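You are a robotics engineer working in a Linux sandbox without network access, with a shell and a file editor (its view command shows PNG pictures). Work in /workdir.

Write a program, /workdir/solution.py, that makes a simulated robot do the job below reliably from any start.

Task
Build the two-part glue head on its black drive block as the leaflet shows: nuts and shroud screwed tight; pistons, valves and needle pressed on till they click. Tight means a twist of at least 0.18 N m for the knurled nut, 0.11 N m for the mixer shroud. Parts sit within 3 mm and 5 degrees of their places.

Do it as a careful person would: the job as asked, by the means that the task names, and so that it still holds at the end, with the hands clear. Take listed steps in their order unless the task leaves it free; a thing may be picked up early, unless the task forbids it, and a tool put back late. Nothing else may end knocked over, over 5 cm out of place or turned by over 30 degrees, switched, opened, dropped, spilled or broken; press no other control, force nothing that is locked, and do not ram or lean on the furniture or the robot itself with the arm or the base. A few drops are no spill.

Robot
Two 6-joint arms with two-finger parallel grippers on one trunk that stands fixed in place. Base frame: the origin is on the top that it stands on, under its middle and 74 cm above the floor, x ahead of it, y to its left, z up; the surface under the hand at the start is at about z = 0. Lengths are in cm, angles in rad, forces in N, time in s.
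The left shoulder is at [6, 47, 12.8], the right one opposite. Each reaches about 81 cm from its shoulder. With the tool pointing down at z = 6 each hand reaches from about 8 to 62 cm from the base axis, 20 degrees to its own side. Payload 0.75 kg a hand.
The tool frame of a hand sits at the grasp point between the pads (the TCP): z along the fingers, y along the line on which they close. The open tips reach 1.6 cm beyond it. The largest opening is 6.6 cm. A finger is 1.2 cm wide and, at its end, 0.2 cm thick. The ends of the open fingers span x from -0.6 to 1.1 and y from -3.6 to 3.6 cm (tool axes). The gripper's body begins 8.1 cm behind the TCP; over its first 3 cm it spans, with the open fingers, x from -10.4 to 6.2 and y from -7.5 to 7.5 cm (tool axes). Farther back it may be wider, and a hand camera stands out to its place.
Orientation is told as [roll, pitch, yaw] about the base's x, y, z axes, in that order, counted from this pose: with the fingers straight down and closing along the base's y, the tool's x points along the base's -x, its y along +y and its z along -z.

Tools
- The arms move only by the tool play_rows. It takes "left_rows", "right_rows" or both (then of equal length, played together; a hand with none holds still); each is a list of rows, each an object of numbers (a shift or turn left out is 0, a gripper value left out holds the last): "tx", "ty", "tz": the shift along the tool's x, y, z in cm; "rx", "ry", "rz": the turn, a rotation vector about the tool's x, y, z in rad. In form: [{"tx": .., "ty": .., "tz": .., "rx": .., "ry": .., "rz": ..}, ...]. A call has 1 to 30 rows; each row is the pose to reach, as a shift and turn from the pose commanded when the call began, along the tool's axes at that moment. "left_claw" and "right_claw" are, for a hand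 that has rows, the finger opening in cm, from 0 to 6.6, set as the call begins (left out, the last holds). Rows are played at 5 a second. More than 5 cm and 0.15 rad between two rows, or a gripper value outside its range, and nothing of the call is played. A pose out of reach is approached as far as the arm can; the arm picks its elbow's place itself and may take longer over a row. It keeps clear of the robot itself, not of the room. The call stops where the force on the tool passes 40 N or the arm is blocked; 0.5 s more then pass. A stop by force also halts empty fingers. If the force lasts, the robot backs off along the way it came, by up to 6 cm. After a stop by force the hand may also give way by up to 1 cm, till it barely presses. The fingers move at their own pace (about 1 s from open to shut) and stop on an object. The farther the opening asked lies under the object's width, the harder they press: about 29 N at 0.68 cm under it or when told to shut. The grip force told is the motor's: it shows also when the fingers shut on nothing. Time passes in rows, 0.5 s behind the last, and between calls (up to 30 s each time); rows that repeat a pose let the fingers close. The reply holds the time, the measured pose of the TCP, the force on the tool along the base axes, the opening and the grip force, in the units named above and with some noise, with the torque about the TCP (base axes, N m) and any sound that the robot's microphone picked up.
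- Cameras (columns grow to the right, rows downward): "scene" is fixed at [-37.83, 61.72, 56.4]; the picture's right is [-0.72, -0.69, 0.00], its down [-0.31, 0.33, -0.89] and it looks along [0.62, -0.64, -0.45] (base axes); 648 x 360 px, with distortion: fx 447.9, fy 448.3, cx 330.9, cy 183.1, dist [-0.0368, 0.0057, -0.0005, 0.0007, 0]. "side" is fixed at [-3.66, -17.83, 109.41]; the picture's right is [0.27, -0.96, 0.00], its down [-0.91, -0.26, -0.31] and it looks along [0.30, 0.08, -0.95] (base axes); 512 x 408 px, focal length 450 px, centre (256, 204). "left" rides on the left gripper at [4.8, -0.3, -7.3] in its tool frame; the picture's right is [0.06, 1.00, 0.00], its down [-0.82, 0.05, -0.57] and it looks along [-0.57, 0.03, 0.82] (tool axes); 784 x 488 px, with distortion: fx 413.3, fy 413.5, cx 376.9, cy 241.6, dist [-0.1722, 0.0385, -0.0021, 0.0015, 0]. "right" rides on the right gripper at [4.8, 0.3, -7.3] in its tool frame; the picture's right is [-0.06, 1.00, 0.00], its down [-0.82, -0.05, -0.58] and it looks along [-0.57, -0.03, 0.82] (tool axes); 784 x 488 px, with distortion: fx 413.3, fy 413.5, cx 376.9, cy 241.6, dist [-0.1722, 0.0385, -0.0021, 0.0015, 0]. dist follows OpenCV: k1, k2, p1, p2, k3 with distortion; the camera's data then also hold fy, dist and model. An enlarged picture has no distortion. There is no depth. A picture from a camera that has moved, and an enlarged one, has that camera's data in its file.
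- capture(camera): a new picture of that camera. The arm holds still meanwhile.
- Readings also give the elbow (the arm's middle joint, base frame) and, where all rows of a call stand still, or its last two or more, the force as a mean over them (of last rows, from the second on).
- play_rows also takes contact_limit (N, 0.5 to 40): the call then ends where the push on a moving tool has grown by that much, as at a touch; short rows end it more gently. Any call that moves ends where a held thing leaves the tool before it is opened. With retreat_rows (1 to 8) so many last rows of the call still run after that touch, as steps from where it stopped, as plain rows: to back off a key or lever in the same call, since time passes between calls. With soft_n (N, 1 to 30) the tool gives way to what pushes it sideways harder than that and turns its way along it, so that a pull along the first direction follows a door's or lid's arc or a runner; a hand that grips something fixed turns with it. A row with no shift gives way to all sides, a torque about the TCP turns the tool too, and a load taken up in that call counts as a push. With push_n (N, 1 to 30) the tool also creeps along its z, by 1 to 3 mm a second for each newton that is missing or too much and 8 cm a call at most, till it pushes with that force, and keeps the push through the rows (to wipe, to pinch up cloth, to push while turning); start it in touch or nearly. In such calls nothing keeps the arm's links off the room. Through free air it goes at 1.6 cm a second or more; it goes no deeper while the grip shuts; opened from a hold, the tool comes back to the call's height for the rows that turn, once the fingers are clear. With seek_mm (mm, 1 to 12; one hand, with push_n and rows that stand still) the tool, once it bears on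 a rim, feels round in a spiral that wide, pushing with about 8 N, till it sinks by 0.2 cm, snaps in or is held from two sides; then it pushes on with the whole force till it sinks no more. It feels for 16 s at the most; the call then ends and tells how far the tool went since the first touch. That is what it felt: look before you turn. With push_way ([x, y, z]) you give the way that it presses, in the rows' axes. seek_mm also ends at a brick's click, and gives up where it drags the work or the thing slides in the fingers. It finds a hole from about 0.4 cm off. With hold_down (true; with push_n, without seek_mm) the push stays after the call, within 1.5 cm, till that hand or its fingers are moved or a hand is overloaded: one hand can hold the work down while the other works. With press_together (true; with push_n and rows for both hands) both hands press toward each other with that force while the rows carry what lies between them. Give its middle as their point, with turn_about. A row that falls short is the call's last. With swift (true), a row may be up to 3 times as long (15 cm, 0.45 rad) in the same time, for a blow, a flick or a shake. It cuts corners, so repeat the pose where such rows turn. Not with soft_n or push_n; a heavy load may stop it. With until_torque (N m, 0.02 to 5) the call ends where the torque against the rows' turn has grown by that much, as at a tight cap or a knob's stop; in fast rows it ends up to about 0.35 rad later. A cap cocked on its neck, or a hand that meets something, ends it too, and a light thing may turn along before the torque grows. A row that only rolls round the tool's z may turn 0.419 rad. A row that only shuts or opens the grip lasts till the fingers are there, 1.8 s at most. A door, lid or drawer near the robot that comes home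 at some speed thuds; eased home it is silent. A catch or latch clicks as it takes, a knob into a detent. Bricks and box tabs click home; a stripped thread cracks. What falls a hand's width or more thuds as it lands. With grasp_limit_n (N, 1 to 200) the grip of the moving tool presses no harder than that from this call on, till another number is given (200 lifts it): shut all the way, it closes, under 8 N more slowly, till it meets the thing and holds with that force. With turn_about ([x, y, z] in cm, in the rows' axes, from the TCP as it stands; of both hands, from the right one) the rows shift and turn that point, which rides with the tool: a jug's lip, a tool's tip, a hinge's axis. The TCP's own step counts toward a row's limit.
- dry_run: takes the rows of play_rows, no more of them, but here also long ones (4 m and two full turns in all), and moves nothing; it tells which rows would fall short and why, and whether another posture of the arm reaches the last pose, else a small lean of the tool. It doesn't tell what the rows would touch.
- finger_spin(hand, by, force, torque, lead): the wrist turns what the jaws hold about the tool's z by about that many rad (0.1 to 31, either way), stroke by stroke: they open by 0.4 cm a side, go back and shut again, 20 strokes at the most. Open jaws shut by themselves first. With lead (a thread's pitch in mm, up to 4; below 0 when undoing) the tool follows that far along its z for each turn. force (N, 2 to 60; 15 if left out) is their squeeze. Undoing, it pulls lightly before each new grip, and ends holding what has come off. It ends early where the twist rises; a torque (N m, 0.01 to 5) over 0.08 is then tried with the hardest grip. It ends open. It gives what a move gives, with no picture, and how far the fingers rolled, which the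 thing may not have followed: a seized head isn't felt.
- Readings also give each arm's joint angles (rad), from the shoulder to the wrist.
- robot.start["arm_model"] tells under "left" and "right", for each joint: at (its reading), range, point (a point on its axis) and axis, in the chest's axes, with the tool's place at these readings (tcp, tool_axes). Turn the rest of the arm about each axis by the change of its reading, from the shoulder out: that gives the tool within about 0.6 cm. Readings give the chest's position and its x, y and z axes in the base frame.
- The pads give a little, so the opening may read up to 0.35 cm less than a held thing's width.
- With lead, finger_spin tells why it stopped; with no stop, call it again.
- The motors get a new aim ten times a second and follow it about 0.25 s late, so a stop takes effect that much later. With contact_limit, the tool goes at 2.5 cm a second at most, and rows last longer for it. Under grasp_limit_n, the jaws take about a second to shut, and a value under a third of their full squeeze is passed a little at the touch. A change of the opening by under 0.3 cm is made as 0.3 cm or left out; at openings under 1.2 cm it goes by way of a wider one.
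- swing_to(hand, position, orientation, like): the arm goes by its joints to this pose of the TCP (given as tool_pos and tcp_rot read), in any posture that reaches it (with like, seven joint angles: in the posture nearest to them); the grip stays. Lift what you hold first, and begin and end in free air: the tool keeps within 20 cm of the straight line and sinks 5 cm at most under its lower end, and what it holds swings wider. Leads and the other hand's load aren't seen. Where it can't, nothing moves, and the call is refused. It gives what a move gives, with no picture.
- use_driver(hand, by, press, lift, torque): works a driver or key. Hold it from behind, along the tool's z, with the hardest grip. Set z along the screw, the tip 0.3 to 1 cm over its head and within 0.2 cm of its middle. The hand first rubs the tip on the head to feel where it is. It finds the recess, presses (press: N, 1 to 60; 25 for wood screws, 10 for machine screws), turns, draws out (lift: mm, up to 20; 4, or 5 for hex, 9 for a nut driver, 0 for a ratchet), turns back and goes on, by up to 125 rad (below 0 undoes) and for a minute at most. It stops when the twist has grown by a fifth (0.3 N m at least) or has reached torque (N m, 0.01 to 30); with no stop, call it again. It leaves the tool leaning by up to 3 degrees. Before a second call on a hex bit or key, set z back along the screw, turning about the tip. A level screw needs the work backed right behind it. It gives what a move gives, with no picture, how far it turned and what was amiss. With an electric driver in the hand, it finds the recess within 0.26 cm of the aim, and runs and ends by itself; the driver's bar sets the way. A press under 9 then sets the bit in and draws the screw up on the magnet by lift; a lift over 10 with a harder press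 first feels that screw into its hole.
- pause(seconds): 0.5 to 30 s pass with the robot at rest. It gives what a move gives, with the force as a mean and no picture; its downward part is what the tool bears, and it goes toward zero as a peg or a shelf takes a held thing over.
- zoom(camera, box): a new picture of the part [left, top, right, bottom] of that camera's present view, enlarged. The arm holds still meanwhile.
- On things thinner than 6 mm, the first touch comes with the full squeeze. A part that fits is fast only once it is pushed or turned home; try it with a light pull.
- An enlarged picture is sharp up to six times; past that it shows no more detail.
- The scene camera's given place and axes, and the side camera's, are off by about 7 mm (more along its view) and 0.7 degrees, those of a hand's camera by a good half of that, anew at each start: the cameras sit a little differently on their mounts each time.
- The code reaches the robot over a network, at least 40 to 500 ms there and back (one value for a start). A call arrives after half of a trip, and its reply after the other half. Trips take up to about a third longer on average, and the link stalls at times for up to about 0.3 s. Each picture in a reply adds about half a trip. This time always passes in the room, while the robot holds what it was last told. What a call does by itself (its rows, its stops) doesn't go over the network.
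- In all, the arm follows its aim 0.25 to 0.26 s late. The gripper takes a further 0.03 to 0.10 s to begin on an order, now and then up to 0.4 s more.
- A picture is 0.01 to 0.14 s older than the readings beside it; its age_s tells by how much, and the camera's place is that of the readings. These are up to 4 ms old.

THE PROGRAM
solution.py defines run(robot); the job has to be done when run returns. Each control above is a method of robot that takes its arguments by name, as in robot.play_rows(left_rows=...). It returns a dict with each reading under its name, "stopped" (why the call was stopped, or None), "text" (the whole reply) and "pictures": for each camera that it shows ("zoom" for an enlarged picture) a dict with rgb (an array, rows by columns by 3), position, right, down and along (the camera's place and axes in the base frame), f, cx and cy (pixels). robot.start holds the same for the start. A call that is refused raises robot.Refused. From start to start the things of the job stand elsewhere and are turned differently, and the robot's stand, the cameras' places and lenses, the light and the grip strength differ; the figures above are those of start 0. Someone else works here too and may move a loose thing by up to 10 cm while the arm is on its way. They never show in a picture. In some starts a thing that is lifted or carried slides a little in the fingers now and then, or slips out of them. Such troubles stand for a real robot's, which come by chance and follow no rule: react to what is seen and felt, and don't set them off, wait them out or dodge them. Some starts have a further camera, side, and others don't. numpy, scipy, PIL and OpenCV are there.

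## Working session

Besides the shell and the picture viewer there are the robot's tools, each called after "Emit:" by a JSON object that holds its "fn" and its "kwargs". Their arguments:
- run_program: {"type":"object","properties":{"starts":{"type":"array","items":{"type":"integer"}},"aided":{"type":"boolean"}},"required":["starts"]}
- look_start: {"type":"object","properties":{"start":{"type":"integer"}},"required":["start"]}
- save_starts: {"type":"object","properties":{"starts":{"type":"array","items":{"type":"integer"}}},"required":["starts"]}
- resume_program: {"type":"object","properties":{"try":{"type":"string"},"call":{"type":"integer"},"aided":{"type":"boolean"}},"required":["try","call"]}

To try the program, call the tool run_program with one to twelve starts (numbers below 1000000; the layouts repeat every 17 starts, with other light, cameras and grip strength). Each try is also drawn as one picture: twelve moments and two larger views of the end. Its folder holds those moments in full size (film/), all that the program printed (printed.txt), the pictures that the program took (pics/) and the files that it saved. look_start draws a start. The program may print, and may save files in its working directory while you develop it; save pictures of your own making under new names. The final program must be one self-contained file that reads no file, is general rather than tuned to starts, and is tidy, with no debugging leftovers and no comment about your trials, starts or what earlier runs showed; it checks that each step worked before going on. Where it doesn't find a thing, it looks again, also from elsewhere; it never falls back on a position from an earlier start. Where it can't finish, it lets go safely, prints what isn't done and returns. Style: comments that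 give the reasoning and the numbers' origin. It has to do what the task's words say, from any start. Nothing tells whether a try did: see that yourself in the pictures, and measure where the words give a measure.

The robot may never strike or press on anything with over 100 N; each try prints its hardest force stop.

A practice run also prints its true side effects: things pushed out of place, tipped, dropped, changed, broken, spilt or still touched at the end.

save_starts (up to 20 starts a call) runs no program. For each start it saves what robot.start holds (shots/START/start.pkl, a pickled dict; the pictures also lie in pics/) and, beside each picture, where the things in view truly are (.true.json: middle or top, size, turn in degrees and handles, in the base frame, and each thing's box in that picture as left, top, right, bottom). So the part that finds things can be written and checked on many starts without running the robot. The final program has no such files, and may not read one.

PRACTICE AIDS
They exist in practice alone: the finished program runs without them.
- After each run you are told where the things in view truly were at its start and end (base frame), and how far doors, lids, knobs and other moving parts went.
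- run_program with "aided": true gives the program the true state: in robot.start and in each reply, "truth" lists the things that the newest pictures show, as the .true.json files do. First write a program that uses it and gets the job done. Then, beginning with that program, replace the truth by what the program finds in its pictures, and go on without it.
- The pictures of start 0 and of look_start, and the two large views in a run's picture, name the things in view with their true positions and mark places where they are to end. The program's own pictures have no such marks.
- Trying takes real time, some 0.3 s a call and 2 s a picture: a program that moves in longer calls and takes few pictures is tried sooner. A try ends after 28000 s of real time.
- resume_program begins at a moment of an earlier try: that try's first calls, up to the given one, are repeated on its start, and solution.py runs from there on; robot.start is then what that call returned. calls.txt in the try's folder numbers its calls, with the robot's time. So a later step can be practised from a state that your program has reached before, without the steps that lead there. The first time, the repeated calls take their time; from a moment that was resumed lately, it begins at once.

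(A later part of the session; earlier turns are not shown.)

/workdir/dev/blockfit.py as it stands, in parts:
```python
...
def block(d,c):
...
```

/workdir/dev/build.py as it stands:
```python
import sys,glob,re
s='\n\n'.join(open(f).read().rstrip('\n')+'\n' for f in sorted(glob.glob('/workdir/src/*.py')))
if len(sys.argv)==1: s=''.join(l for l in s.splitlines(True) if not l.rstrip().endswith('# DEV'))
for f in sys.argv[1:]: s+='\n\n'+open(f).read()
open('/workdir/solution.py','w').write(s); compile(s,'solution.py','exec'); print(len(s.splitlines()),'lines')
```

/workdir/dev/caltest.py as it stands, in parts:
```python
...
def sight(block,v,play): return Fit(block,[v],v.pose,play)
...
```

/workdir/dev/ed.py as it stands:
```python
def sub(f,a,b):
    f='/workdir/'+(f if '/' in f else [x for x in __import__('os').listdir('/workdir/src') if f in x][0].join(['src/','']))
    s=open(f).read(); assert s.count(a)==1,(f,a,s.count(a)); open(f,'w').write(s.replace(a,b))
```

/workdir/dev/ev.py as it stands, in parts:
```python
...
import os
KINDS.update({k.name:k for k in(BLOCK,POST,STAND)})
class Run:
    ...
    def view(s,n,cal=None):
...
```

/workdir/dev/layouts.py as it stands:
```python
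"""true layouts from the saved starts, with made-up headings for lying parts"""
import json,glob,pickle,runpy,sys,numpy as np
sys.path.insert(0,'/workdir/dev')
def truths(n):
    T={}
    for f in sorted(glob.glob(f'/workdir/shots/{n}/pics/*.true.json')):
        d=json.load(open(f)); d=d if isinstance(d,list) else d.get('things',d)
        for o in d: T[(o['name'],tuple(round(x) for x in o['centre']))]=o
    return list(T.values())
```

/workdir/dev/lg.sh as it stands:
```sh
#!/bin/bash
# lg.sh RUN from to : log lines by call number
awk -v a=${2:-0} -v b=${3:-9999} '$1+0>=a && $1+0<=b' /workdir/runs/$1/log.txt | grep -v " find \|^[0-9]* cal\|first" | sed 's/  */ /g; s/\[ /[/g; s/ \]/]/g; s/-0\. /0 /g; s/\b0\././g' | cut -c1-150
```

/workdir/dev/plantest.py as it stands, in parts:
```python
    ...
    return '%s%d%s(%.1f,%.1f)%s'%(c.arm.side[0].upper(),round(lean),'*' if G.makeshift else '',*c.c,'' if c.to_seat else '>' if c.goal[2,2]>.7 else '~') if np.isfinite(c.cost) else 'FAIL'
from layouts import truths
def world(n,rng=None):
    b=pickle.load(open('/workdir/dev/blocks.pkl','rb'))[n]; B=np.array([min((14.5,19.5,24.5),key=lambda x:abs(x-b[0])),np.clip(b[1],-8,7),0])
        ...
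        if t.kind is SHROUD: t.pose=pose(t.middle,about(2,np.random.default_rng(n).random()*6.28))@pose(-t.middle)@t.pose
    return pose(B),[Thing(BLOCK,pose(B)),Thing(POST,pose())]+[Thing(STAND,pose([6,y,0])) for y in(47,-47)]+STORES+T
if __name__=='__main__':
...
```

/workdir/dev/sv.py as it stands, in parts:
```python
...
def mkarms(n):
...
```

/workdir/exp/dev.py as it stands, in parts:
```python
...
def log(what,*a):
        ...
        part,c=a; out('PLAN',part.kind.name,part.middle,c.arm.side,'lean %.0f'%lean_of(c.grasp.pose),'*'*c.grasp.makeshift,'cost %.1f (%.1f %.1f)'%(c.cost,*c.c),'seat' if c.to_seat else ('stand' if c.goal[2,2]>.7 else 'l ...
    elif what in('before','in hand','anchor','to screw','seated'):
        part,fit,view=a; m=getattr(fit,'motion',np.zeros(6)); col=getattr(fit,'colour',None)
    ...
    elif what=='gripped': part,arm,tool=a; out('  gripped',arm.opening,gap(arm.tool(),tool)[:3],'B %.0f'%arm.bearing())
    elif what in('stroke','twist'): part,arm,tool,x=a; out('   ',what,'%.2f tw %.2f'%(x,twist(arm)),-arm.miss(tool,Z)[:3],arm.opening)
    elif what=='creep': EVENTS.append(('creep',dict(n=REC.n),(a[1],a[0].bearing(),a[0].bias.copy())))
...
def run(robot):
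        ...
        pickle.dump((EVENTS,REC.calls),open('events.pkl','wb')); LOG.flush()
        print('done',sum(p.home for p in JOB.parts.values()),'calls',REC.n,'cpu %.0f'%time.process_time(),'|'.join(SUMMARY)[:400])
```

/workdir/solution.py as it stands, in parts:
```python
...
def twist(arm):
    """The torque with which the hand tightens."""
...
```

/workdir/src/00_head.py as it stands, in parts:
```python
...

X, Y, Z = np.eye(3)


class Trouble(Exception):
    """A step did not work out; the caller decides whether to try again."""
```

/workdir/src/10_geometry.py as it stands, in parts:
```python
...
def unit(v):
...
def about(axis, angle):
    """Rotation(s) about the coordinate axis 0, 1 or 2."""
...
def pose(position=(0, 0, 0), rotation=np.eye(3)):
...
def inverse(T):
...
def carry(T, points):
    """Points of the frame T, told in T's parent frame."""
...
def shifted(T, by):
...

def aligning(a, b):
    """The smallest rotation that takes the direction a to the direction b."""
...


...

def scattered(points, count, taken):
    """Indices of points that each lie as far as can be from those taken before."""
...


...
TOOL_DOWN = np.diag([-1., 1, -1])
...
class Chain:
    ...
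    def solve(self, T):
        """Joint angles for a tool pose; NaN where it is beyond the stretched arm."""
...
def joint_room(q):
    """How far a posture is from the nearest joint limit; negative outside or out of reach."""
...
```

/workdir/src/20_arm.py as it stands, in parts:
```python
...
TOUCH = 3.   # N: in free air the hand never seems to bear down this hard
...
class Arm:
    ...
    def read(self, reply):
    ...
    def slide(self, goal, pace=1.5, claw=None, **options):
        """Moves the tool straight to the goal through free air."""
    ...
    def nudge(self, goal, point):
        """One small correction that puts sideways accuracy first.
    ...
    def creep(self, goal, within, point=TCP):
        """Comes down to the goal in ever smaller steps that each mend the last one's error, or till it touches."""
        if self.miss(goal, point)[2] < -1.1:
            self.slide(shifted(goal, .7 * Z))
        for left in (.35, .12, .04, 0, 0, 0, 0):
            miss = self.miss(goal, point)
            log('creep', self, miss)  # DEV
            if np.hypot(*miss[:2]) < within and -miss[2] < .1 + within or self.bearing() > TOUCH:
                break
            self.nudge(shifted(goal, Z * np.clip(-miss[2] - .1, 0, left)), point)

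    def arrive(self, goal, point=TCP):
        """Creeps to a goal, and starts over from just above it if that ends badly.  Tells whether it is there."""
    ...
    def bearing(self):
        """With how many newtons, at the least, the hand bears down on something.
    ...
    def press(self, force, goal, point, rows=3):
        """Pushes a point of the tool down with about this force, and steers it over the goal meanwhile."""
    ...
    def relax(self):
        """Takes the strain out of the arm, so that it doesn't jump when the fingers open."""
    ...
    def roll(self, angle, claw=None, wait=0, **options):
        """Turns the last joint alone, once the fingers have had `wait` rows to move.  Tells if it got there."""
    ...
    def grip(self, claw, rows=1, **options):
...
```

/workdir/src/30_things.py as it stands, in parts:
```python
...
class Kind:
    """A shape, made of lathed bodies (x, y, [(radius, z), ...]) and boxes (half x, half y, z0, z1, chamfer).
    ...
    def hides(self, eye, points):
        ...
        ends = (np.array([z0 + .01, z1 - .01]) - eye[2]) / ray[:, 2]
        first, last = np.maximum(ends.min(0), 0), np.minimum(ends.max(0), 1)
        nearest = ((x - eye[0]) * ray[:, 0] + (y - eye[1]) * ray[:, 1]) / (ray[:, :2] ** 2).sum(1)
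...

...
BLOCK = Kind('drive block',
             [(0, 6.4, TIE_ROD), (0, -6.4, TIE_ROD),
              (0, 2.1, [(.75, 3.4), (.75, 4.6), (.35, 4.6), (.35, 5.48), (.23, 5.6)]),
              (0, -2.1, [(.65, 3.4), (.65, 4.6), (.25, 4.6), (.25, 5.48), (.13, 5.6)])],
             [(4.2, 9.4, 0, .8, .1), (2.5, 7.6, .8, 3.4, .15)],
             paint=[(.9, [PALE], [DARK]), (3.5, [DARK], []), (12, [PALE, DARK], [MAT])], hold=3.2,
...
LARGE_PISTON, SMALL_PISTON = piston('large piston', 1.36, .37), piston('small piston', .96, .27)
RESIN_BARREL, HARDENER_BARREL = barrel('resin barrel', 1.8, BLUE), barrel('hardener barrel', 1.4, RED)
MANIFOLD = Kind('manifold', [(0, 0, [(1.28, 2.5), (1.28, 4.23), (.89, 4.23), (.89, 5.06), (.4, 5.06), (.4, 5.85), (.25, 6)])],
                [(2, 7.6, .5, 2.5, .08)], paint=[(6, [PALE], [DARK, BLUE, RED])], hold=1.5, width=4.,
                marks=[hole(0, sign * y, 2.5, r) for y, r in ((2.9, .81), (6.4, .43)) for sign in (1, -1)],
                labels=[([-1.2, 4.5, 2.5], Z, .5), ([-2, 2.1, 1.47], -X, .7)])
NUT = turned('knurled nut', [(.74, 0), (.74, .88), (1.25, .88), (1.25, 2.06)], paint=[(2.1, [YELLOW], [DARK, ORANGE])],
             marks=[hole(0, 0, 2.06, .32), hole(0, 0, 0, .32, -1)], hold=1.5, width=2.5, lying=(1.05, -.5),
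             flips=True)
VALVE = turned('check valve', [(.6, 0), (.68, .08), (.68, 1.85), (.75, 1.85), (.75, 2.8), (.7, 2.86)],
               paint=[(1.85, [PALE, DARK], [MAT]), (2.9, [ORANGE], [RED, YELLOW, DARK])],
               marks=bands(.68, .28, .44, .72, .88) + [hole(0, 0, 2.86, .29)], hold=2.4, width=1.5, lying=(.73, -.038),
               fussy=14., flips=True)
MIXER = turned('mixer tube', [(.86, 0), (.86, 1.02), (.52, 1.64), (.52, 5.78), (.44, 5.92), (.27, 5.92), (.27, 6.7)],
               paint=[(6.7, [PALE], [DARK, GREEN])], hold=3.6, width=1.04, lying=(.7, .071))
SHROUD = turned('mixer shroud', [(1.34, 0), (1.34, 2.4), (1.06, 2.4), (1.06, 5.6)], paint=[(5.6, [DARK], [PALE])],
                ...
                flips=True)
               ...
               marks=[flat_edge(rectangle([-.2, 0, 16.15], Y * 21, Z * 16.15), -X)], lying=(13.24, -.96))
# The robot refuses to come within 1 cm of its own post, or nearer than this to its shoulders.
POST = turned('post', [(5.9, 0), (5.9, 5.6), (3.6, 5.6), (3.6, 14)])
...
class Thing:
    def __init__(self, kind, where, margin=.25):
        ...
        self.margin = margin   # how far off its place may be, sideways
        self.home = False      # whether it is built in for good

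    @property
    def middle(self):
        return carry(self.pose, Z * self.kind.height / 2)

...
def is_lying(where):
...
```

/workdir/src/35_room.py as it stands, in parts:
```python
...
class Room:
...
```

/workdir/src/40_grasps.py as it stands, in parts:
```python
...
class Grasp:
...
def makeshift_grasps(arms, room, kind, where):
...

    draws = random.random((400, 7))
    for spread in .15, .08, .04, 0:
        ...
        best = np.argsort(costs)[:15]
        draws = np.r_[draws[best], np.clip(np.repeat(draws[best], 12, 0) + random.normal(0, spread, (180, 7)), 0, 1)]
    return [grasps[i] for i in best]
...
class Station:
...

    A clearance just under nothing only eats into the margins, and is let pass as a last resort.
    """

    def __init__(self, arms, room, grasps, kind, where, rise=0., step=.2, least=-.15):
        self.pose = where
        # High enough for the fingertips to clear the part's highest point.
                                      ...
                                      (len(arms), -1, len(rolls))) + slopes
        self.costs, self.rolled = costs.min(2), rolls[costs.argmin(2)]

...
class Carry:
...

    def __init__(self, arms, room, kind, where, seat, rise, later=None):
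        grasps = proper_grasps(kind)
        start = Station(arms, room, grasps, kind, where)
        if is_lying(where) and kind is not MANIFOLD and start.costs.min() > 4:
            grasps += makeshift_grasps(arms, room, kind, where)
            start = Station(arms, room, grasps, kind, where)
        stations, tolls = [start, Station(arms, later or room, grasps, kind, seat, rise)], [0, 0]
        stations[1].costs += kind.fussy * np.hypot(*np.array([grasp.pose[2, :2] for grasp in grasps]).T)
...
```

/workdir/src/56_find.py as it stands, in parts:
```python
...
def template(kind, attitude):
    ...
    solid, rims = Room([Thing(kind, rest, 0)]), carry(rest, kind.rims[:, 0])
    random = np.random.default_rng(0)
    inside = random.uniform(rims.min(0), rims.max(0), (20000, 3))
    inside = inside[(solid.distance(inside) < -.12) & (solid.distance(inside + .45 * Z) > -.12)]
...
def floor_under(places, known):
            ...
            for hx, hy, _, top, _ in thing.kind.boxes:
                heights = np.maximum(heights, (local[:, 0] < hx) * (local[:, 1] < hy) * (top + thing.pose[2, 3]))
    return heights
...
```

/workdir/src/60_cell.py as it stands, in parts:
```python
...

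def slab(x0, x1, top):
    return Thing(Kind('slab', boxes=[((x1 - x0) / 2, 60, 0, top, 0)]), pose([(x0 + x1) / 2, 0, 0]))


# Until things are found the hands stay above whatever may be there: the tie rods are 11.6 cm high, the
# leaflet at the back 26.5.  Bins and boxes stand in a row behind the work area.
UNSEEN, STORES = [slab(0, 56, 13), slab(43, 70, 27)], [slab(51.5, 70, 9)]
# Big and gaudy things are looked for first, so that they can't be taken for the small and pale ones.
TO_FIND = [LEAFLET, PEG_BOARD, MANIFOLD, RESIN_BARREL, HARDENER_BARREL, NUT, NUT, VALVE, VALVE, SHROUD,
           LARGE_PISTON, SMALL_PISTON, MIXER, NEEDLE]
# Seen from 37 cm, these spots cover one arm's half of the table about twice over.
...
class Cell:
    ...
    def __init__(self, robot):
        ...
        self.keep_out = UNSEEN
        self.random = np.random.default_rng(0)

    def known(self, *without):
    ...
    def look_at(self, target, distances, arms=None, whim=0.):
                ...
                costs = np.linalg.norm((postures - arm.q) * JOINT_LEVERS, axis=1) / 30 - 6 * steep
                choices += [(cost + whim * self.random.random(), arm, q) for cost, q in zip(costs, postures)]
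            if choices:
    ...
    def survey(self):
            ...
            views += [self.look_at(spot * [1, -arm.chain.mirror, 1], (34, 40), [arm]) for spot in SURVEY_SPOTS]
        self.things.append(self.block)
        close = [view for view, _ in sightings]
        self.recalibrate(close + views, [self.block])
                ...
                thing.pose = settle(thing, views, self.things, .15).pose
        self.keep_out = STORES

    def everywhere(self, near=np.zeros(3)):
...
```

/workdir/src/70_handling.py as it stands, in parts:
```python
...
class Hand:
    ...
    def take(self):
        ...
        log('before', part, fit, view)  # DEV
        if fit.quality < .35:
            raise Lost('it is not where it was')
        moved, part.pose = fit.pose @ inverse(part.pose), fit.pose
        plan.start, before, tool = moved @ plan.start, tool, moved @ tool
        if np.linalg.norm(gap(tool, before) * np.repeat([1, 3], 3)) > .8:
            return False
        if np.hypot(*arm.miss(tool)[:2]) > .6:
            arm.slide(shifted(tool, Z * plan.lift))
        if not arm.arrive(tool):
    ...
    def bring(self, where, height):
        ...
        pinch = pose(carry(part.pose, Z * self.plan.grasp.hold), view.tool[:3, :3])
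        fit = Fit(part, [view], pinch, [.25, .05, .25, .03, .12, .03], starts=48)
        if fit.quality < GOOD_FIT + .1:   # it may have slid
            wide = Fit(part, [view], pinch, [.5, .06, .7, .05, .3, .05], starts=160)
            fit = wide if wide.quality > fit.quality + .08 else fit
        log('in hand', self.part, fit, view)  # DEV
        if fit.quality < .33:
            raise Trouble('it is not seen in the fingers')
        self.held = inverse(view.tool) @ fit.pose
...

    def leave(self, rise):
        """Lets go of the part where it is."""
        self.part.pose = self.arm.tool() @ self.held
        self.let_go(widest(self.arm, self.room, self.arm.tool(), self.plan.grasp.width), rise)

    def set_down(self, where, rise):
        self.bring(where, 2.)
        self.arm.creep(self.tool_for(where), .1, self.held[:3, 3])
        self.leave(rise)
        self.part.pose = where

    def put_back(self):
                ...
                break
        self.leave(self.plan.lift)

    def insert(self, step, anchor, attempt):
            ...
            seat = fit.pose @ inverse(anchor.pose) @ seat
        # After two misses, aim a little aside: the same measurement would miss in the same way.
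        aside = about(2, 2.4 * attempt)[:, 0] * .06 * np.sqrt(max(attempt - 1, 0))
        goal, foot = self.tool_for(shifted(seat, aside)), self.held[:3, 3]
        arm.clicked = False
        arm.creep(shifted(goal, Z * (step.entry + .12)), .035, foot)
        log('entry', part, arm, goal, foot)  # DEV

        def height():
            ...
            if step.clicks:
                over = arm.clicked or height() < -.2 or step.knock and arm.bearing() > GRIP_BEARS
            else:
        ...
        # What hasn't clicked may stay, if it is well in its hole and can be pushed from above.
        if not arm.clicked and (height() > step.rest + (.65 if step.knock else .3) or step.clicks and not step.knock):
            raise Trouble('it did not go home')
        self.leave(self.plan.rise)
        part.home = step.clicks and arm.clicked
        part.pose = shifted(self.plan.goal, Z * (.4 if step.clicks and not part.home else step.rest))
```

```bash
cd /workdir/dev && cat > t1.py <<'E'
from ed import sub
# geometry tidy
s=open('/workdir/src/10_geometry.py').read(); a=s.index('def aligning'); b=s.index('def scattered'); open('/workdir/src/10_geometry.py','w').write(s[:a]+s[b:])
# arm
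sub('20_arm',"""        if self.miss(goal, point)[2] < -1.1:
            self.slide(shifted(goal, .7 * Z))
""","""        miss = self.miss(goal, point)
        if miss[2] > -.9 and np.hypot(*miss[:2]) > .3:
            self.slide(shifted(goal, 1.3 * Z))
        if self.miss(goal, point)[2] < -.9:   # this sets all joints going the way of the descent
            self.slide(shifted(goal, .6 * Z))
""")
# stores
sub('30_things',"# The robot refuses","# Bins and boxes stand in a row across the bench, from 26 cm behind the block's middle on.\nSTORES, STORES_BEHIND = Kind('stores', boxes=[(10, 70, 0, 9, 0)]), 35.5\n# The robot refuses")
sub('56_find',"""at these places; NaN inside the leaflet.\"\"\"""","""at these places.  NaN where nothing can be.\"\"\"""")
sub('56_find',"""                heights = np.maximum(heights, (local[:, 0] < hx) * (local[:, 1] < hy) * (top + thing.pose[2, 3]))""",
"""                top = np.nan if thing.kind is STORES else top + thing.pose[2, 3]
                heights = np.maximum(heights, np.where((local[:, 0] < hx) & (local[:, 1] < hy), top, 0))""")
sub('60_cell',"""def slab(x0, x1, top):
    return Thing(Kind('slab', boxes=[((x1 - x0) / 2, 60, 0, top, 0)]), pose([(x0 + x1) / 2, 0, 0]))


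# Until things are found the hands stay above whatever may be there: the tie rods are 11.6 cm high, the
# leaflet at the back 26.5.  Bins and boxes stand in a row behind the work area.
UNSEEN, STORES = [slab(0, 56, 13), slab(43, 70, 27)], [slab(51.5, 70, 9)]
""","""# Until things are found the hands stay above whatever may be there: the tie rods are 11.6 cm high, the
# leaflet at the back 26.5.
UNSEEN = [Thing(Kind('unseen', boxes=[((x1 - x0) / 2, 60, 0, top, 0)]), pose([(x0 + x1) / 2, 0, 0]))
          for x0, x1, top in ((0, 56, 13), (43, 70, 27))]
""")
sub('60_cell',"LARGE_PISTON, SMALL_PISTON, MIXER, NEEDLE]","LARGE_PISTON, MIXER, SMALL_PISTON, NEEDLE]")
sub('60_cell',"        self.things.append(self.block)\n","        self.things += [self.block, Thing(STORES, self.block.pose @ pose(X * STORES_BEHIND))]\n")
sub('60_cell',"        self.keep_out = STORES\n","        self.keep_out = []\n")
sub('60_cell',"        self.random = np.random.default_rng(0)\n","")
sub('60_cell',"whim * self.random.random()","whim * CHANCE.random()")
sub('00_head',"X, Y, Z = np.eye(3)\n","X, Y, Z = np.eye(3)\nCHANCE = np.random.default_rng(0)   # makes a second attempt differ from the first\n")
# whim
sub('40_grasps',"""is let pass as a last resort.
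    \"\"\"

    def __init__(self, arms, room, grasps, kind, where, rise=0., step=.2, least=-.15):""","""is let pass as a last resort.
    whim adds chance costs of up to that size, by which the hand comes from another side.
    \"\"\"

    def __init__(self, arms, room, grasps, kind, where, rise=0., step=.2, least=-.15, whim=0.):""")
sub('40_grasps',"""        self.costs, self.rolled = costs.min(2), rolls[costs.argmin(2)]""","""        costs += whim / 2 * (CHANCE.random((len(arms), len(grasps), 1)) + CHANCE.random((len(arms), 1, len(rolls))))
        self.costs, self.rolled = costs.min(2), rolls[costs.argmin(2)]""")
sub('40_grasps',"""    def __init__(self, arms, room, kind, where, seat, rise, later=None):
        grasps = proper_grasps(kind)
        start = Station(arms, room, grasps, kind, where)
        if is_lying(where) and kind is not MANIFOLD and start.costs.min() > 4:
            grasps += makeshift_grasps(arms, room, kind, where)
            start = Station(arms, room, grasps, kind, where)
        stations, tolls = [start, Station(arms, later or room, grasps, kind, seat, rise)], [0, 0]""","""    def __init__(self, arms, room, kind, where, seat, rise, later=None, whim=0.):
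        grasps = proper_grasps(kind)
        start = Station(arms, room, grasps, kind, where, whim=whim)
        if is_lying(where) and kind is not MANIFOLD and start.costs.min() > 4:
            grasps += makeshift_grasps(arms, room, kind, where)
            start = Station(arms, room, grasps, kind, where, whim=whim)
        stations, tolls = [start, Station(arms, later or room, grasps, kind, seat, rise, whim=whim)], [0, 0]""")
sub('40_grasps',"""    random = np.random.default_rng(0)
    first, last""","""    first, last""")
sub('40_grasps',"draws = random.random((400, 7))","draws = CHANCE.random((400, 7))")
sub('40_grasps',"+ random.normal(0, spread, (180, 7))","+ CHANCE.normal(0, spread, (180, 7))")
# handling
sub('70_handling',"""        if fit.quality < .35:
            raise Lost('it is not where it was')
""","""        if fit.quality < .35:
            raise Lost('it is not where it was')
        if part.kind in (LARGE_PISTON, SMALL_PISTON):   # their ends can only be told apart from this near
            over = Thing(part.kind, fit.pose @ pose(Z * part.kind.height, about(0, np.pi)))
            other = settle(over, [view], cell.known(part), .1)
            log('flipped', part, other, view)  # DEV
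            fit = other if other.quality > fit.quality + .06 else fit
""")
sub('70_handling',"""        fit = Fit(part, [view], pinch, [.25, .05, .25, .03, .12, .03], starts=48)
        if fit.quality < GOOD_FIT + .1:   # it may have slid
            wide = Fit(part, [view], pinch, [.5, .06, .7, .05, .3, .05], starts=160)
            fit = wide if wide.quality > fit.quality + .08 else fit
        log('in hand', self.part, fit, view)  # DEV
        if fit.quality < .33:
""","""        fit = Fit(part, [view], pinch, [.25, .05, .3, .02, .03, .02], starts=64)
        # A large slide or swivel needs clear evidence.  Seen end on, a swivel doesn't show at all.
        end_on = abs(unit(part.middle - view.pose[:3, 3]) @ part.pose[:3, 2]) > .92
        for swivel, margin in (.02, .06), (.02 if end_on else .3, .12):
            if fit.quality < GOOD_FIT + .1:
                wide = Fit(part, [view], pinch, [.5, .06, .7, .02, swivel, .02], starts=160)
                fit = wide if wide.quality > fit.quality + margin else fit
        log('in hand', self.part, fit, view)  # DEV
        if fit.quality < (.2 if part.kind is MIXER else .33):   # the mixer's edges are faint
""")
sub('70_handling',"""    def leave(self, rise):
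        \"\"\"Lets go of the part where it is.\"\"\"
        self.part.pose = self.arm.tool() @ self.held
        self.let_go(""","""    def leave(self, where, rise):
        \"\"\"Lets go of the part, which is to stay at this place.\"\"\"
        self.part.pose = where
        self.let_go(""")
sub('70_handling',"""        self.bring(where, 2.)
        self.arm.creep(self.tool_for(where), .1, self.held[:3, 3])
        self.leave(rise)
        self.part.pose = where
""","""        \"\"\"Puts the part on the table.  If the hand can't make up for how it has slid, it rights itself there.\"\"\"
        self.bring(where, 2.)
        try:
            tool = self.tool_for(where)
        except Trouble:
            tool = where @ self.plan.grasp.pose
            tool = shifted(tool, -Z * min(carry(tool @ self.held, self.part.kind.rims[:, 0])[:, 2].min(), 0))
        self.arm.creep(tool, .1, self.held[:3, 3])
        self.leave(where, rise)
""")
sub('70_handling',"        self.leave(self.plan.lift)\n","        self.leave(self.plan.start, self.plan.lift)\n")
sub('70_handling',"""        # After two misses, aim a little aside: the same measurement would miss in the same way.
        aside = about(2, 2.4 * attempt)[:, 0] * .06 * np.sqrt(max(attempt - 1, 0))
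        goal, foot = self.tool_for(shifted(seat, aside)), self.held[:3, 3]
        arm.clicked = False
        arm.creep(shifted(goal, Z * (step.entry + .12)), .035, foot)
        log('entry', part, arm, goal, foot)  # DEV
""","""        # After two misses the measurement is in doubt, most of all along the line of sight.
        aside = unit(view.pose[:3, 2] * [1, 1, 0]) * .16 * (0, 0, 1, -1)[attempt]
        goal, foot = self.tool_for(shifted(seat, aside)), self.held[:3, 3]
        arm.clicked = False
        arm.creep(shifted(goal, Z * (step.entry + .25)), .04, foot)
        for depth in -.03, .2:
            if arm.bearing() < TOUCH:
                arm.nudge(shifted(goal, Z * (step.entry - depth)), foot)
            log('entry', part, arm, goal, foot)  # DEV
""")
sub('70_handling',"step.knock and arm.bearing()","step.flat_top and arm.bearing()")
sub('70_handling',"""(.65 if step.knock else .3) or step.clicks and not step.knock):
            raise Trouble('it did not go home')
        self.leave(self.plan.rise)
        part.home = step.clicks and arm.clicked
        part.pose = shifted(self.plan.goal, Z * (.4 if step.clicks and not part.home else step.rest))""",
"""(.65 if step.flat_top else .3)
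                                or step.clicks and not step.flat_top):
            raise Trouble('it did not go home')
        part.home = step.clicks and arm.clicked
        self.leave(shifted(self.plan.goal, Z * (.4 if step.clicks and not part.home else step.rest)), self.plan.rise)""")
E
python3 t1.py
cat > ../src/75_screwing.py <<'E'
# ---------------------------------------------------------------- pressing and screwing what sits on its seat

STROKE = 5.5                      # rad: nearly the whole range of the last joint
TIPS = np.array([.25, 0, 1.6])    # the middle of the shut fingers' ends


def upright_hand(cell, part, height, point, opening, rolls):
    """The arm and tool pose that bring a point of the tool to a height on a part, as upright as reach allows.

    The hand has room there at each of these angles of the last joint, and stands at the first.
    """
    choices, spot, room = [], carry(part.pose, Z * height), cell.room(part)
    for arm, lean in itertools.product(cell.arms, (0, .05, .1, .15, .2, .26, .33)):
        tools = pose(spot, about(2, np.arange(0, 6.28, .4)) @ about(1, lean) @ TOOL_DOWN) @ pose(-Z * point[2])
        q = arm.solve(np.array([shifted(tools, Z * up) for up in (0, 4)]))
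        q[..., 5] = 0
        for spare, posture in zip(joint_room(q).min(0), q[0]):
            if spare > 0:
                awkward = max(1 - spare / .08, 0) + 2 * max(1.1 - posture[2], 0)
                choices.append((20 * lean + awkward + part.troubles * .5 * CHANCE.random(), arm, posture))
    for _, arm, posture in sorted(choices, key=lambda choice: choice[0]):
        sweep = posture + np.outer(np.multiply(rolls, arm.chain.mirror), np.eye(6)[5])
        if room.clearance(arm, sweep, opening).min() > 0:
            return arm, arm.tool(sweep[0]) @ pose(-point * [1, 1, 0])
    raise Trouble('no hand gets at it from above')


def on_seat(cell, part, views, doubt=.3):
    """Fits a part on its seat, where it can't be far off sideways but may stand too high.  None if it isn't there."""
    others = cell.known(part)
    fit = Fit(part, views, pose(part.pose[:3, 3]), [.08, .08, doubt, .03, .03, 1e-3], others, starts=48)
    # Edges and colour together come to over 1 where the part is, and to under 0.8 on a bare seat.
    fit.colour = own_colour(Thing(part.kind, fit.pose), views, others)
    log('seated', part, fit, views[-1])  # DEV
    return fit if fit.quality + fit.colour > .9 else None


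def hover_over(cell, arm, tool, rise, opening, part):
    """Takes a hand to above a tool pose at a seated part.  Gives that pose as the picture from there corrects it."""
    cell.park(cell.other(arm))
    cell.travel(arm, arm.solve(shifted(tool, Z * rise)), opening)
    fit = on_seat(cell, part, [cell.picture(arm)])
    if not fit:
        raise Lost('it is not on its seat')
    top = Z * part.kind.height
    return shifted(tool, carry(fit.pose, top) - carry(part.pose, top))


def push_home(cell, part):
    """Presses a part down with the shut fingertips till it clicks: they can't slide off it as a grip would."""
    arm, tool = upright_hand(cell, part, part.kind.height, TIPS, 0., [0.])
    tool = hover_over(cell, arm, tool, 3., 3., part)
    arm.grip(0, 4)
    arm.clicked = False
    arm.creep(shifted(tool, -.2 * Z), .06, TIPS)
    for force in range(7, 29, 3):
        if arm.clicked or np.hypot(*arm.miss(tool, TIPS)[:2]) > .45:
            break
        arm.press(force, tool, TIPS)
        log('push %d' % force, part, arm, tool, TIPS)  # DEV
    arm.relax()
    arm.slide(shifted(arm.tool(), 3 * Z), 2)
    part.home = arm.clicked
    if not part.home:
        raise Trouble('it did not click')


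class Screwing:
    """Runs a part down its thread with a light grip, stroke by stroke, and tightens it with a firm one."""

    def __init__(self, cell, part, step):
        self.part, self.step = part, step
        self.opening, self.rise = part.kind.width + 1, part.kind.height - step.turn_at + 2.5
        self.arm, tool = upright_hand(cell, part, step.turn_at, Z, self.opening, np.linspace(-.5, .5, 14) * STROKE)
        tool = hover_over(cell, self.arm, tool, self.rise, self.opening, part)
        self.grasp = inverse(part.pose) @ tool @ pose(rotation=about(2, STROKE / 2))   # with the last joint at 0

    def run_down(self):
        """The share of its thread that the part has run down."""
        return np.clip(self.part.turned / (2 * np.pi * self.step.turns), 0, 1)

    def take_anew(self, roll):
        """Opens, winds the wrist to an angle and finds the part's middle again, from which the soft arm drifts."""
        arm = self.arm
        arm.roll(roll - arm.chain.mirror * arm.q[5], self.opening, 3)
        goal = self.part.pose @ self.grasp @ pose(rotation=about(2, roll))
        miss = arm.miss(goal, Z)
        if (np.hypot(*miss[:2]) > .15 or abs(miss[2]) > .25) and not arm.arrive(goal, Z):
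            raise Trouble('the fingers did not get round it')

    def stroke(self, way, **options):
        """Turns the part by a whole stroke, down (1) or up (-1).  Tells whether something stopped it."""
        arm, part = self.arm, self.part
        self.take_anew(-way * STROKE / 2)
        angle, down = arm.q[5], self.run_down()
        through = arm.roll(way * STROKE, 0, 5, **options)
        part.turned += way * abs(arm.q[5] - angle)
        part.pose = shifted(part.pose, Z * self.step.rest * (down - self.run_down()))
        log('stroke', part, arm, part.pose @ self.grasp, part.turned)  # DEV
        if abs(arm.opening - part.kind.width) > .4:
            raise Trouble('the fingers slid off it')
        return not through

    def tighten(self):
        """Small turns, each of which adds some 0.04 N m.  One reading is noisy, so two have to agree."""
        arm = self.arm
        arm.relax()
        self.take_anew(-1.5)
        arm.grip(0, 5, grasp_limit_n=200)
        twists = [0.]
        while len(twists) < 20:
            arm.roll(.06 if twists[-1] < self.step.torque else .01)
            twists.append(-arm.torque @ arm.tool()[:3, 2])
            log('twist', self.part, arm, self.part.pose @ self.grasp, self.part.turned)  # DEV
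            if np.mean(twists[-2:]) > self.step.torque:
                return True
        return False

    def run(self):
        arm, part = self.arm, self.part
        try:
            for _ in range(int(self.step.turns * 2 * np.pi / STROKE) + 6):
                if self.stroke(1, until_torque=.07, grasp_limit_n=14) and self.tighten():
                    part.home = self.run_down() > .7
                    if part.home:
                        return
                    while part.turned > 0:   # tight so soon, it has caught askew
                        self.stroke(-1, grasp_limit_n=200)
                    part.turned = 0.
                    raise Trouble('its thread jammed')
            raise Trouble('it did not get tight')
        finally:
            arm.relax()
            arm.grip(self.opening, 3)
            arm.slide(shifted(arm.tool(), Z * self.rise), 2)
E
cat > ../src/80_job.py <<'E'
# ---------------------------------------------------------------- the job

class Step:
    """One part's seat in the block's frame, and how deep it goes in after the first touch (entry).

    flat_top: whether it can be pushed home from above.  rest: how high it sits before it is screwed
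    down by so many turns, with the pads at the height turn_at, to this torque.
    """

    def __init__(self, kind, y, z, entry, clicks=False, flat_top=False, rest=0., turns=0., turn_at=0., torque=0.):
        self.kind, self.seat, self.entry, self.clicks, self.flat_top = kind, pose([0, y, z]), entry, clicks, flat_top
        self.rest, self.turns, self.turn_at, self.torque = rest, turns, turn_at, torque
        self.forces = (9, 12, 15, 18, 21, 24, 27) if clicks else (7,) if turns else (7, 11, 15)
        self.part = None


def leaflet_steps():
    """The torques lie well over those asked for, as their reading is noisy."""
    return [Step(LARGE_PISTON, 2.1, 4.6, 1., True, True), Step(SMALL_PISTON, -2.1, 4.6, 1., True, True),
            Step(RESIN_BARREL, 2.1, 3.4, 3.), Step(HARDENER_BARREL, -2.1, 3.4, 3.), Step(MANIFOLD, 0, 7.9, 3.2),
            *[Step(NUT, y, 10.4, 1.2, rest=.6, turns=6.1, turn_at=1.1, torque=.29) for y in (6.4, -6.4)],
            *[Step(VALVE, y, 9.2, 1.2, True, True) for y in (2.9, -2.9)],
            Step(MIXER, 0, 12.96, .94), Step(SHROUD, 0, 12.13, 7.6, rest=.5, turns=3., turn_at=3.2, torque=.19),
            Step(NEEDLE, 0, 18.8, .9, True)]


MAX_TROUBLES = 9   # with one part, before the job is given up


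class Job:
    def __init__(self, robot):
        self.cell, self.steps = Cell(robot), leaflet_steps()

    def seat(self, step):
        return self.cell.block.pose @ step.seat

    def entered(self, step):
        """Whether a part is in or on its seat, though perhaps not home."""
        T = inverse(self.seat(step)) @ step.part.pose
        return np.hypot(*T[:2, 3]) < .4 and T[2, 2] > .98 and -.5 < T[2, 3] < step.entry + .3

    def parts(self):
        return [step.part for step in self.steps]

    def built_before(self, step):
        return [Thing(other.kind, self.seat(other)) for other in self.steps[:self.steps.index(step)]]

    def ease(self, step, things):
        """What speaks against taking a part where it is, with these things about."""
        return Station(self.cell.arms, Room(things), proper_grasps(step.kind), step.kind, step.part.pose).costs.min()

    def make_way(self, step):
        """Moves a part to a free place if it would be hard to get at once the steps before it are done."""
        built, fixed = self.built_before(step), self.cell.known(*self.parts())
        if self.ease(step, fixed + built) < min(self.ease(step, fixed) + 3, 8):
            return True
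        return self.move(step, Room(self.cell.known(step.part) + built))

    def clear_round(self, step):
        """Moves away the nearest loose part that may keep the hands from this one."""
        def distance(other):
            return np.linalg.norm(other.part.middle - step.part.middle) - other.kind.radius

        for other in sorted(self.steps[self.steps.index(step) + 1:], key=distance):
            later = Room(self.cell.known(other.part) + self.built_before(other))
            if distance(other) < 9 and self.persist(other, lambda: self.move(other, later), 1):
                return

    def move(self, step, later=None):
        """Takes a part one leg towards its seat, or to a stopover that is free `later`.  Tells whether it did."""
        cell, part = self.cell, step.part
        plan = Carry(cell.arms, cell.room(part), part.kind, part.pose, self.seat(step), step.entry + HOVER, later,
                     whim=min(.5 * part.troubles, 2))
        log('plan', part, plan)  # DEV
        if np.isinf(plan.cost):
            if not later:
                self.clear_round(step)
            raise Lost('no hand can take it')
        if self.entered(step):
            plan.lift = max(plan.lift, step.entry + HOVER)
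        hand = Hand(cell, part, plan)
        try:
            if not hand.take():
                return False
            if plan.to_seat:
                self.feed(hand, step)
            else:
                hand.set_down(plan.goal, plan.rise)
            return True
        except Trouble:
            if hand.held is None:
                raise
            if hand.holds():
                hand.put_back()
                raise
            part.pose = hand.arm.tool() @ hand.held
            hand.arm.slide(shifted(hand.arm.tool(), 2 * Z))
            raise Lost('it slipped out of the fingers')

    def feed(self, hand, step):
        """Tries a few times to insert the part that a hand holds, measuring anew each time."""
        manifold = next(part for part in self.parts() if part.kind is MANIFOLD)
        anchor = manifold if manifold.home and step.kind is not NUT else self.cell.block
        for attempt in range(4):
            try:
                return hand.insert(step, anchor, attempt)
            except Trouble as why:
                log('trouble', why)  # DEV
                if not hand.holds():
                    raise
                height = (hand.arm.tool() @ hand.held)[2, 3] - hand.plan.goal[2, 3]
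                if height < step.entry + .8:
                    hand.arm.relax()
                    hand.arm.slide(shifted(hand.arm.tool(), Z * (step.entry + HOVER - height)))
                elif attempt:
                    raise
        raise Trouble('it does not go in')

    def check(self, step):
        """Sees whether a part that has no click or thread to tell it has gone all the way down."""
        cell, part = self.cell, step.part
        views = [cell.picture(min(cell.arms, key=lambda arm: np.linalg.norm(arm.tool()[:3, 3] - part.middle)))]
        fit = on_seat(cell, part, views)
        if not fit or abs(fit.motion[2]) > .2:
            fit = on_seat(cell, part, views + [cell.look_at(part.middle, (17, 23), whim=2.)])
        if not fit:
            raise Lost('it is not on its seat')
        part.home = fit.pose[2, 3] < self.seat(step)[2, 3] + .25
        if not part.home:
            part.pose = fit.pose
            raise Trouble('it stands too high')

    def locate(self, step):
        """Finds a part again.  If it was last at its seat it may well be in it."""
        cell, part, seat = self.cell, step.part, self.seat(step)
        near = part.middle
        if np.linalg.norm((near - seat[:3, 3])[:2]) < 2:
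            views = [cell.look_at(carry(seat, Z * part.kind.height), (17, 23), whim=3.) for _ in range(2)]
            if not self.entered(step):
                part.pose = shifted(seat @ pose(), Z * max(step.rest, .4 * step.clicks))
            fit = on_seat(cell, part, views, .5)
            if fit:
                part.pose = shifted(part.pose, Z * fit.motion[2])
                return
        part.turned = 0.
        cell.find_again(part, near)

    def advance(self, step):
        """Does what a part needs next.  Tells whether it is home."""
        part = step.part
        if self.entered(step) and step.turns:
            Screwing(self.cell, part, step).run()
        elif self.entered(step) and step.flat_top and part.pushes < 2:
            part.pushes += 1
            push_home(self.cell, part)
        elif self.move(step) and self.entered(step):
            part.pushes = 0
            if not step.turns and not step.clicks:
                self.check(step)
        return part.home

    def persist(self, step, action, patience):
        """Repeats an action till it tells that it is finished, finding its part again if need be.  Tells if it is."""
        step.part.troubles, lost = 0, False
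        for _ in range(8 + 3 * patience):
            try:
                if lost:
                    self.locate(step)
                    lost = False
                if action():
                    return True
            except Trouble as why:
                log('trouble', why)  # DEV
                step.part.troubles, lost, self.why = step.part.troubles + 1, lost or isinstance(why, Lost), why
                if step.part.troubles > patience:
                    break
        return False

    def build(self):
        cell = self.cell
        cell.survey()
        for step in self.steps:   # of two parts that are alike, the one farther left goes to the left seat
            step.part = max((thing for thing in cell.known(*self.parts()) if thing.kind is step.kind),
                            key=lambda thing: thing.middle[1])
        log('surveyed', self)  # DEV
        for step in self.steps[1:]:
            self.persist(step, lambda: self.make_way(step), 3)
        for step in self.steps:
            if not self.persist(step, lambda: self.advance(step), MAX_TROUBLES):
                raise Trouble(f'{step.kind.name}: {self.why}')
            step.part.pose = self.seat(step)
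            log('done', self, step)  # DEV


def run(robot):
    job = Job(robot)
    try:
        job.build()
    except Trouble as why:
        print(f'Stopped: {why}.')
        print('Not done:', ', '.join(step.kind.name for step in job.steps if not (step.part and step.part.home)))
    job.cell.park(*job.cell.arms)
E
cat > t1.py <<'E'
from ed import sub
sub('30_things',"""        self.home = False      # whether it is built in for good
""","""        self.home = False      # whether it is built in for good
        self.turned = 0.       # how far it has been screwed
        self.troubles = 0      # how often the present work on it has gone wrong
        self.pushes = 0        # how often it has been pushed since it was put in
""")
sub('exp/dev.py',"sum(p.home for p in JOB.parts.values())","sum(bool(p and p.home) for p in JOB.parts())")
sub('exp/dev.py',"x,twist(arm))","x,-arm.torque@arm.tool()[:3,2])")
sub('exp/dev.py',"'to screw','seated'","'flipped','seated'")
sub('dev/plantest.py',"+STORES+T","+[Thing(STORES,pose(B+X*STORES_BEHIND))]+T")
sub('dev/plantest.py',"from layouts import truths","from layouts import truths\nSTEPS=leaflet_steps()")
sub('dev/ev.py',"(BLOCK,POST,STAND)","(BLOCK,POST,STAND,STORES)")
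E
python3 t1.py; cd ..; python3 dev/build.py exp/dev.py; cd dev; (OMP_NUM_THREADS=1 python3 plantest.py all 0 1 2 3 4 5 6 7 8 > /tmp/p1.txt &  OMP_NUM_THREADS=1 python3 plantest.py all 9 10 11 12 13 14 15 16 > /tmp/p2.txt; wait); cat /tmp/p1.txt /tmp/p2.txt | sed -E 's/ [a-z]+:[LR]-?[0-9]+\((0|1|2)\.[0-9],(0|1|2)\.[0-9]\)( |$)/ /g;s/ [a-z]+:[LR]-?[0-9]+\((0|1|2)\.[0-9],(0|1|2)\.[0-9]\)( |$)/ /g'
```

```text
2031 lines
0 16s EARLY tube:R0(0.7,0.2)> barr:R0(0.2,1.4) valv:L35(2.7,0.3)>L0(0.3,0.8) valv:R-112(1.6,1.6)~R35(2.0,0.3)>R0(0.3,0.8) need:R68(5.9,2.4)
1 16s barr:R0(0.2,1.7) valv:L-145*(1.4,1.2)~L45(1.9,0.3)>L0(0.3,0.8) valv:R35(2.1,0.5)>L0(0.4,0.8) 
2 13s EARLY valv:L75*(1.7,1.3)~ barr:R12(0.2,1.5) valv:L35(2.0,0.3)>L0(0.3,0.8) valv:R35(2.1,0.3)>R0(0.3,1.3) 
3 15s EARLY tube:R0(0.8,0.2)> barr:R35(0.4,1.7) valv:R35(2.2,0.3)>R0(0.3,0.8) valv:R45(6.6,0.5)>R0(0.3,0.8) 
4 19s EARLY need:R-86*(1.9,1.2)~ barr:R0(0.2,1.4) valv:R35(2.1,0.4)>R0(0.3,0.8) valv:R-90(1.0,1.1)~R35(2.0,0.4)>R0(0.3,0.8) 
5 16s barr:R12(0.2,1.5) valv:R-109*(1.2,1.1)~L35(2.1,0.3)>L0(0.3,0.8) valv:R35(2.1,0.4)>L0(0.4,0.8) need:L68(7.9,2.4)
6 12s barr:R0(0.2,1.4) valv:R45(5.3,0.4)>R0(0.3,0.8) valv:R45(2.0,0.4)>R0(0.3,0.8) 
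7 13s barr:R12(0.5,1.5) valv:R45(2.0,0.9)>L0(0.3,0.8) valv:R35(2.0,0.3)>R0(0.3,1.3) need:R90(3.4,1.5)~R68(2.6,2.4)
8 22s barr:R0(0.2,1.4) valv:L90(1.1,1.1)~L35(2.0,0.3)>L0(0.3,0.8) valv:L-68(1.6,3.8)>L12(0.3,3.9) need:R-129*(1.8,1.4)~L68(2.5,2.4)
9 17s barr:R0(0.2,1.7) valv:R90(1.0,1.1)~R35(2.0,0.5)>L0(0.3,0.9) valv:R35(2.0,0.3)>R0(0.3,1.0) shro:R-112(1.3,0.6)~L68(1.2,1.2) 
10 16s barr:L12(0.3,1.4) valv:L45(5.3,0.3)>L0(0.3,0.8) valv:R35(2.0,0.4)>L0(0.3,0.8) shro:R112(0.8,0.8)~R45(1.3,1.3) 
11 26s barr:R0(0.2,1.4) valv:L90*(1.2,1.1)~L35(2.0,0.3)>L0(0.3,1.2) valv:R88*(1.0,1.0)~R35(2.0,0.3)>R0(0.3,0.8) shro:R112(0.8,0.8)~R45(1.3,1.3) need:R68(8.9,2.4)
12 12s barr:R45(0.4,2.1) valv:L45(1.9,0.3)>L0(0.3,0.8) valv:R35(2.0,0.3)>R0(0.3,1.1) need:R90(1.5,1.5)~L68(2.6,2.4)
13 19s EARLY valv:L-132*(9.9,1.6)~ barr:R0(0.2,1.4) valv:L35(2.0,0.3)>L0(0.3,0.8) valv:R-140(2.5,2.1)~R45(2.2,0.3)>R0(0.3,0.8) 
14 22s EARLY nut:FAIL EARLY valv:R90*(1.3,1.6)~ EARLY need:R-115*(3.6,1.7)~ barr:R45(0.4,2.2) nut:FAIL valv:L-55(3.0,0.6)>R12(0.3,5.4) valv:R35(2.4,0.3)>R12(0.3,4.0) 
15 17s barr:R0(0.2,1.4) valv:R-68(4.7,3.8)>R0(0.3,0.8) valv:L35(2.0,0.5)>R0(0.4,0.8) 
16 22s barr:R0(0.2,1.4) valv:R90(1.0,1.1)~R35(2.1,0.3)>R0(0.3,0.8) valv:R45(3.3,0.4)>R0(0.3,0.8) shro:R125(1.8,0.8)~R45(1.4,1.3) need:R-91*(2.8,1.1)~L68(2.6,2.4)
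```

```bash
cd /workdir/dev && cat > t1.py <<'E'
from plantest import *
for n in (14,13,10):
    B,things=world(n); print(n,B[:2,3],[(t.kind.name[-5:],t.middle[:2].round(0).tolist()) for t in things if t.kind in(NUT,VALVE,LEAFLET,NEEDLE,PEG_BOARD)])
arms=list(mkarms(14).values()); B,things=world(14)
for p in [t for t in things if t.kind is NUT]:
    for name,T in (('all',things),('nostand',[t for t in things if t.kind is not STAND]),('nostores',[t for t in things if t.kind is not STORES]),('none',[])):
        print(name,Station(arms,Room([t for t in T if t is not p]),proper_grasps(NUT),NUT,p.pose).costs.min(1))
E
OMP_NUM_THREADS=1 python3 t1.py; ls ../shots/14/pics; bash lg.sh 027_start10 0 999 | grep -A6 "PLAN knurled" | head -12 | cut -c1-220; grep "!" ../runs/027_start10/log.txt | grep -v heard | head -3
```

```text
14 [14.5 -8. ] [('d nut', [20.0, 18.0]), ('valve', [3.0, -31.0]), ('d nut', [40.0, -37.0]), ('valve', [32.0, -31.0]), ('eedle', [6.0, -7.0]), ('aflet', [45.0, 3.0]), ('board', [25.0, -30.0])]
13 [24.5 -0.5] [('d nut', [8.0, 21.0]), ('valve', [22.0, 8.0]), ('d nut', [35.0, -6.0]), ('valve', [9.0, -15.0]), ('eedle', [39.0, -1.0]), ('board', [35.0, -24.0]), ('aflet', [56.0, -9.0])]
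10 [24.5  7. ] [('d nut', [7.0, 32.0]), ('valve', [20.0, -13.0]), ('d nut', [14.0, -28.0]), ('valve', [39.0, 7.0]), ('eedle', [26.0, -18.0]), ('board', [35.0, -14.0]), ('aflet', [55.0, 17.0])]
all [0.4  0.66]
nostand [0.4  0.66]
nostores [0.4  0.66]
none [0.4  0.66]
all [inf inf]
nostand [inf inf]
nostores [inf 0.4]
none [inf 0.4]
000_left.json
000_left.png
000_left.true.json
000_right.json
000_right.png
000_right.true.json
000_scene.json
000_scene.png
000_scene.true.json
000_side.json
000_side.png
000_side.true.json
182 PLAN knurled nut [6.88 31.76 1.03] left lean 12 cost 1.4 (.7 .6) seat
183 ! left hand out of reach, approached as far as the arm can: row 13 (row 13: the arm would meet the robot's body;
183 TROUBLE Trouble('the hand was stopped on its way')
183 PLAN knurled nut [6.88 31.76 1.03] left lean 12 cost 1.4 (.7 .6) seat
185 before q .89 a 34 [-.01 -.02 -.] [. 0 -.] err [-.01 -.09 -.07] tilt 0/0 
186 ! left hand out of reach, approached as far as the arm can: row 2 (row 2: the arm would meet the robot's body; s
186 TROUBLE Trouble('the hand met something')
186 PLAN knurled nut [6.87 31.75 1.03] left lean 12 cost 1.4 (.7 .6) seat
188 before q .87 a 34 [-.02 -.01 .] [. 0 -.] err [-.04 -.1 -.07] tilt 0/0 
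189 ! left hand out of reach, approached as far as the arm can: row 2 (row 2: the arm would meet the robot's body; s
189 TROUBLE Trouble('the hand met something')
189 PLAN knurled nut [6.85 31.74 1.03] left lean 12 cost 1.4 (.7 .6) seat
183    ! left hand out of reach, approached as far as the arm can: row 13 (row 13: the arm would meet the robot's body;
186    ! left hand out of reach, approached as far as the arm can: row 2 (row 2: the arm would meet the robot's body; s
189    ! left hand out of reach, approached as far as the arm can: row 2 (row 2: the arm would meet the robot's body; s
```

Emit:
{"fn": "look_start", "kwargs": {"start": 14}}

```text
clock: 0.0
left_tool_pos: [28.34, 5.16, 26.13]
left_tcp_rot: [0.014, 0.009, -0.005]
left_contact_force: [0.8, -1.3, -0.5]
left_torque: [0.01, -0.01, -0.03]
left_opening: 6.6
left_grip_force: 0.1
left_joint angles: [1.08, 0.487, 0.0, 0.757, 0.002, 1.913, 1.073]
left_elbow: [15.08, 29.98, 36.51]
right_tool_pos: [29.34, -19.68, 29.4]
right_tcp_rot: [-0.007, 0.011, 0.003]
right_contact_force: [0.1, -0.8, -0.4]
right_torque: [-0.01, 0.01, 0.0]
right_opening: 6.6
right_grip_force: 0.1
right_joint angles: [0.862, 0.033, 0.0, 1.309, 0.003, 1.812, 0.859]
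right_elbow: [10.49, -41.69, 42.58]
chest position: [-0.01, 0.01, 12.79]
chest axes: [[1.0, -0.0004, 0.0], [0.0004, 1.0, 0.0], [0.0, 0.0, 1.0]]
pictures: runs/028_start14/pics/000_scene.png, runs/028_start14/pics/000_right.png, runs/028_start14/pics/000_left.png, runs/028_start14/pics/000_side.png
```

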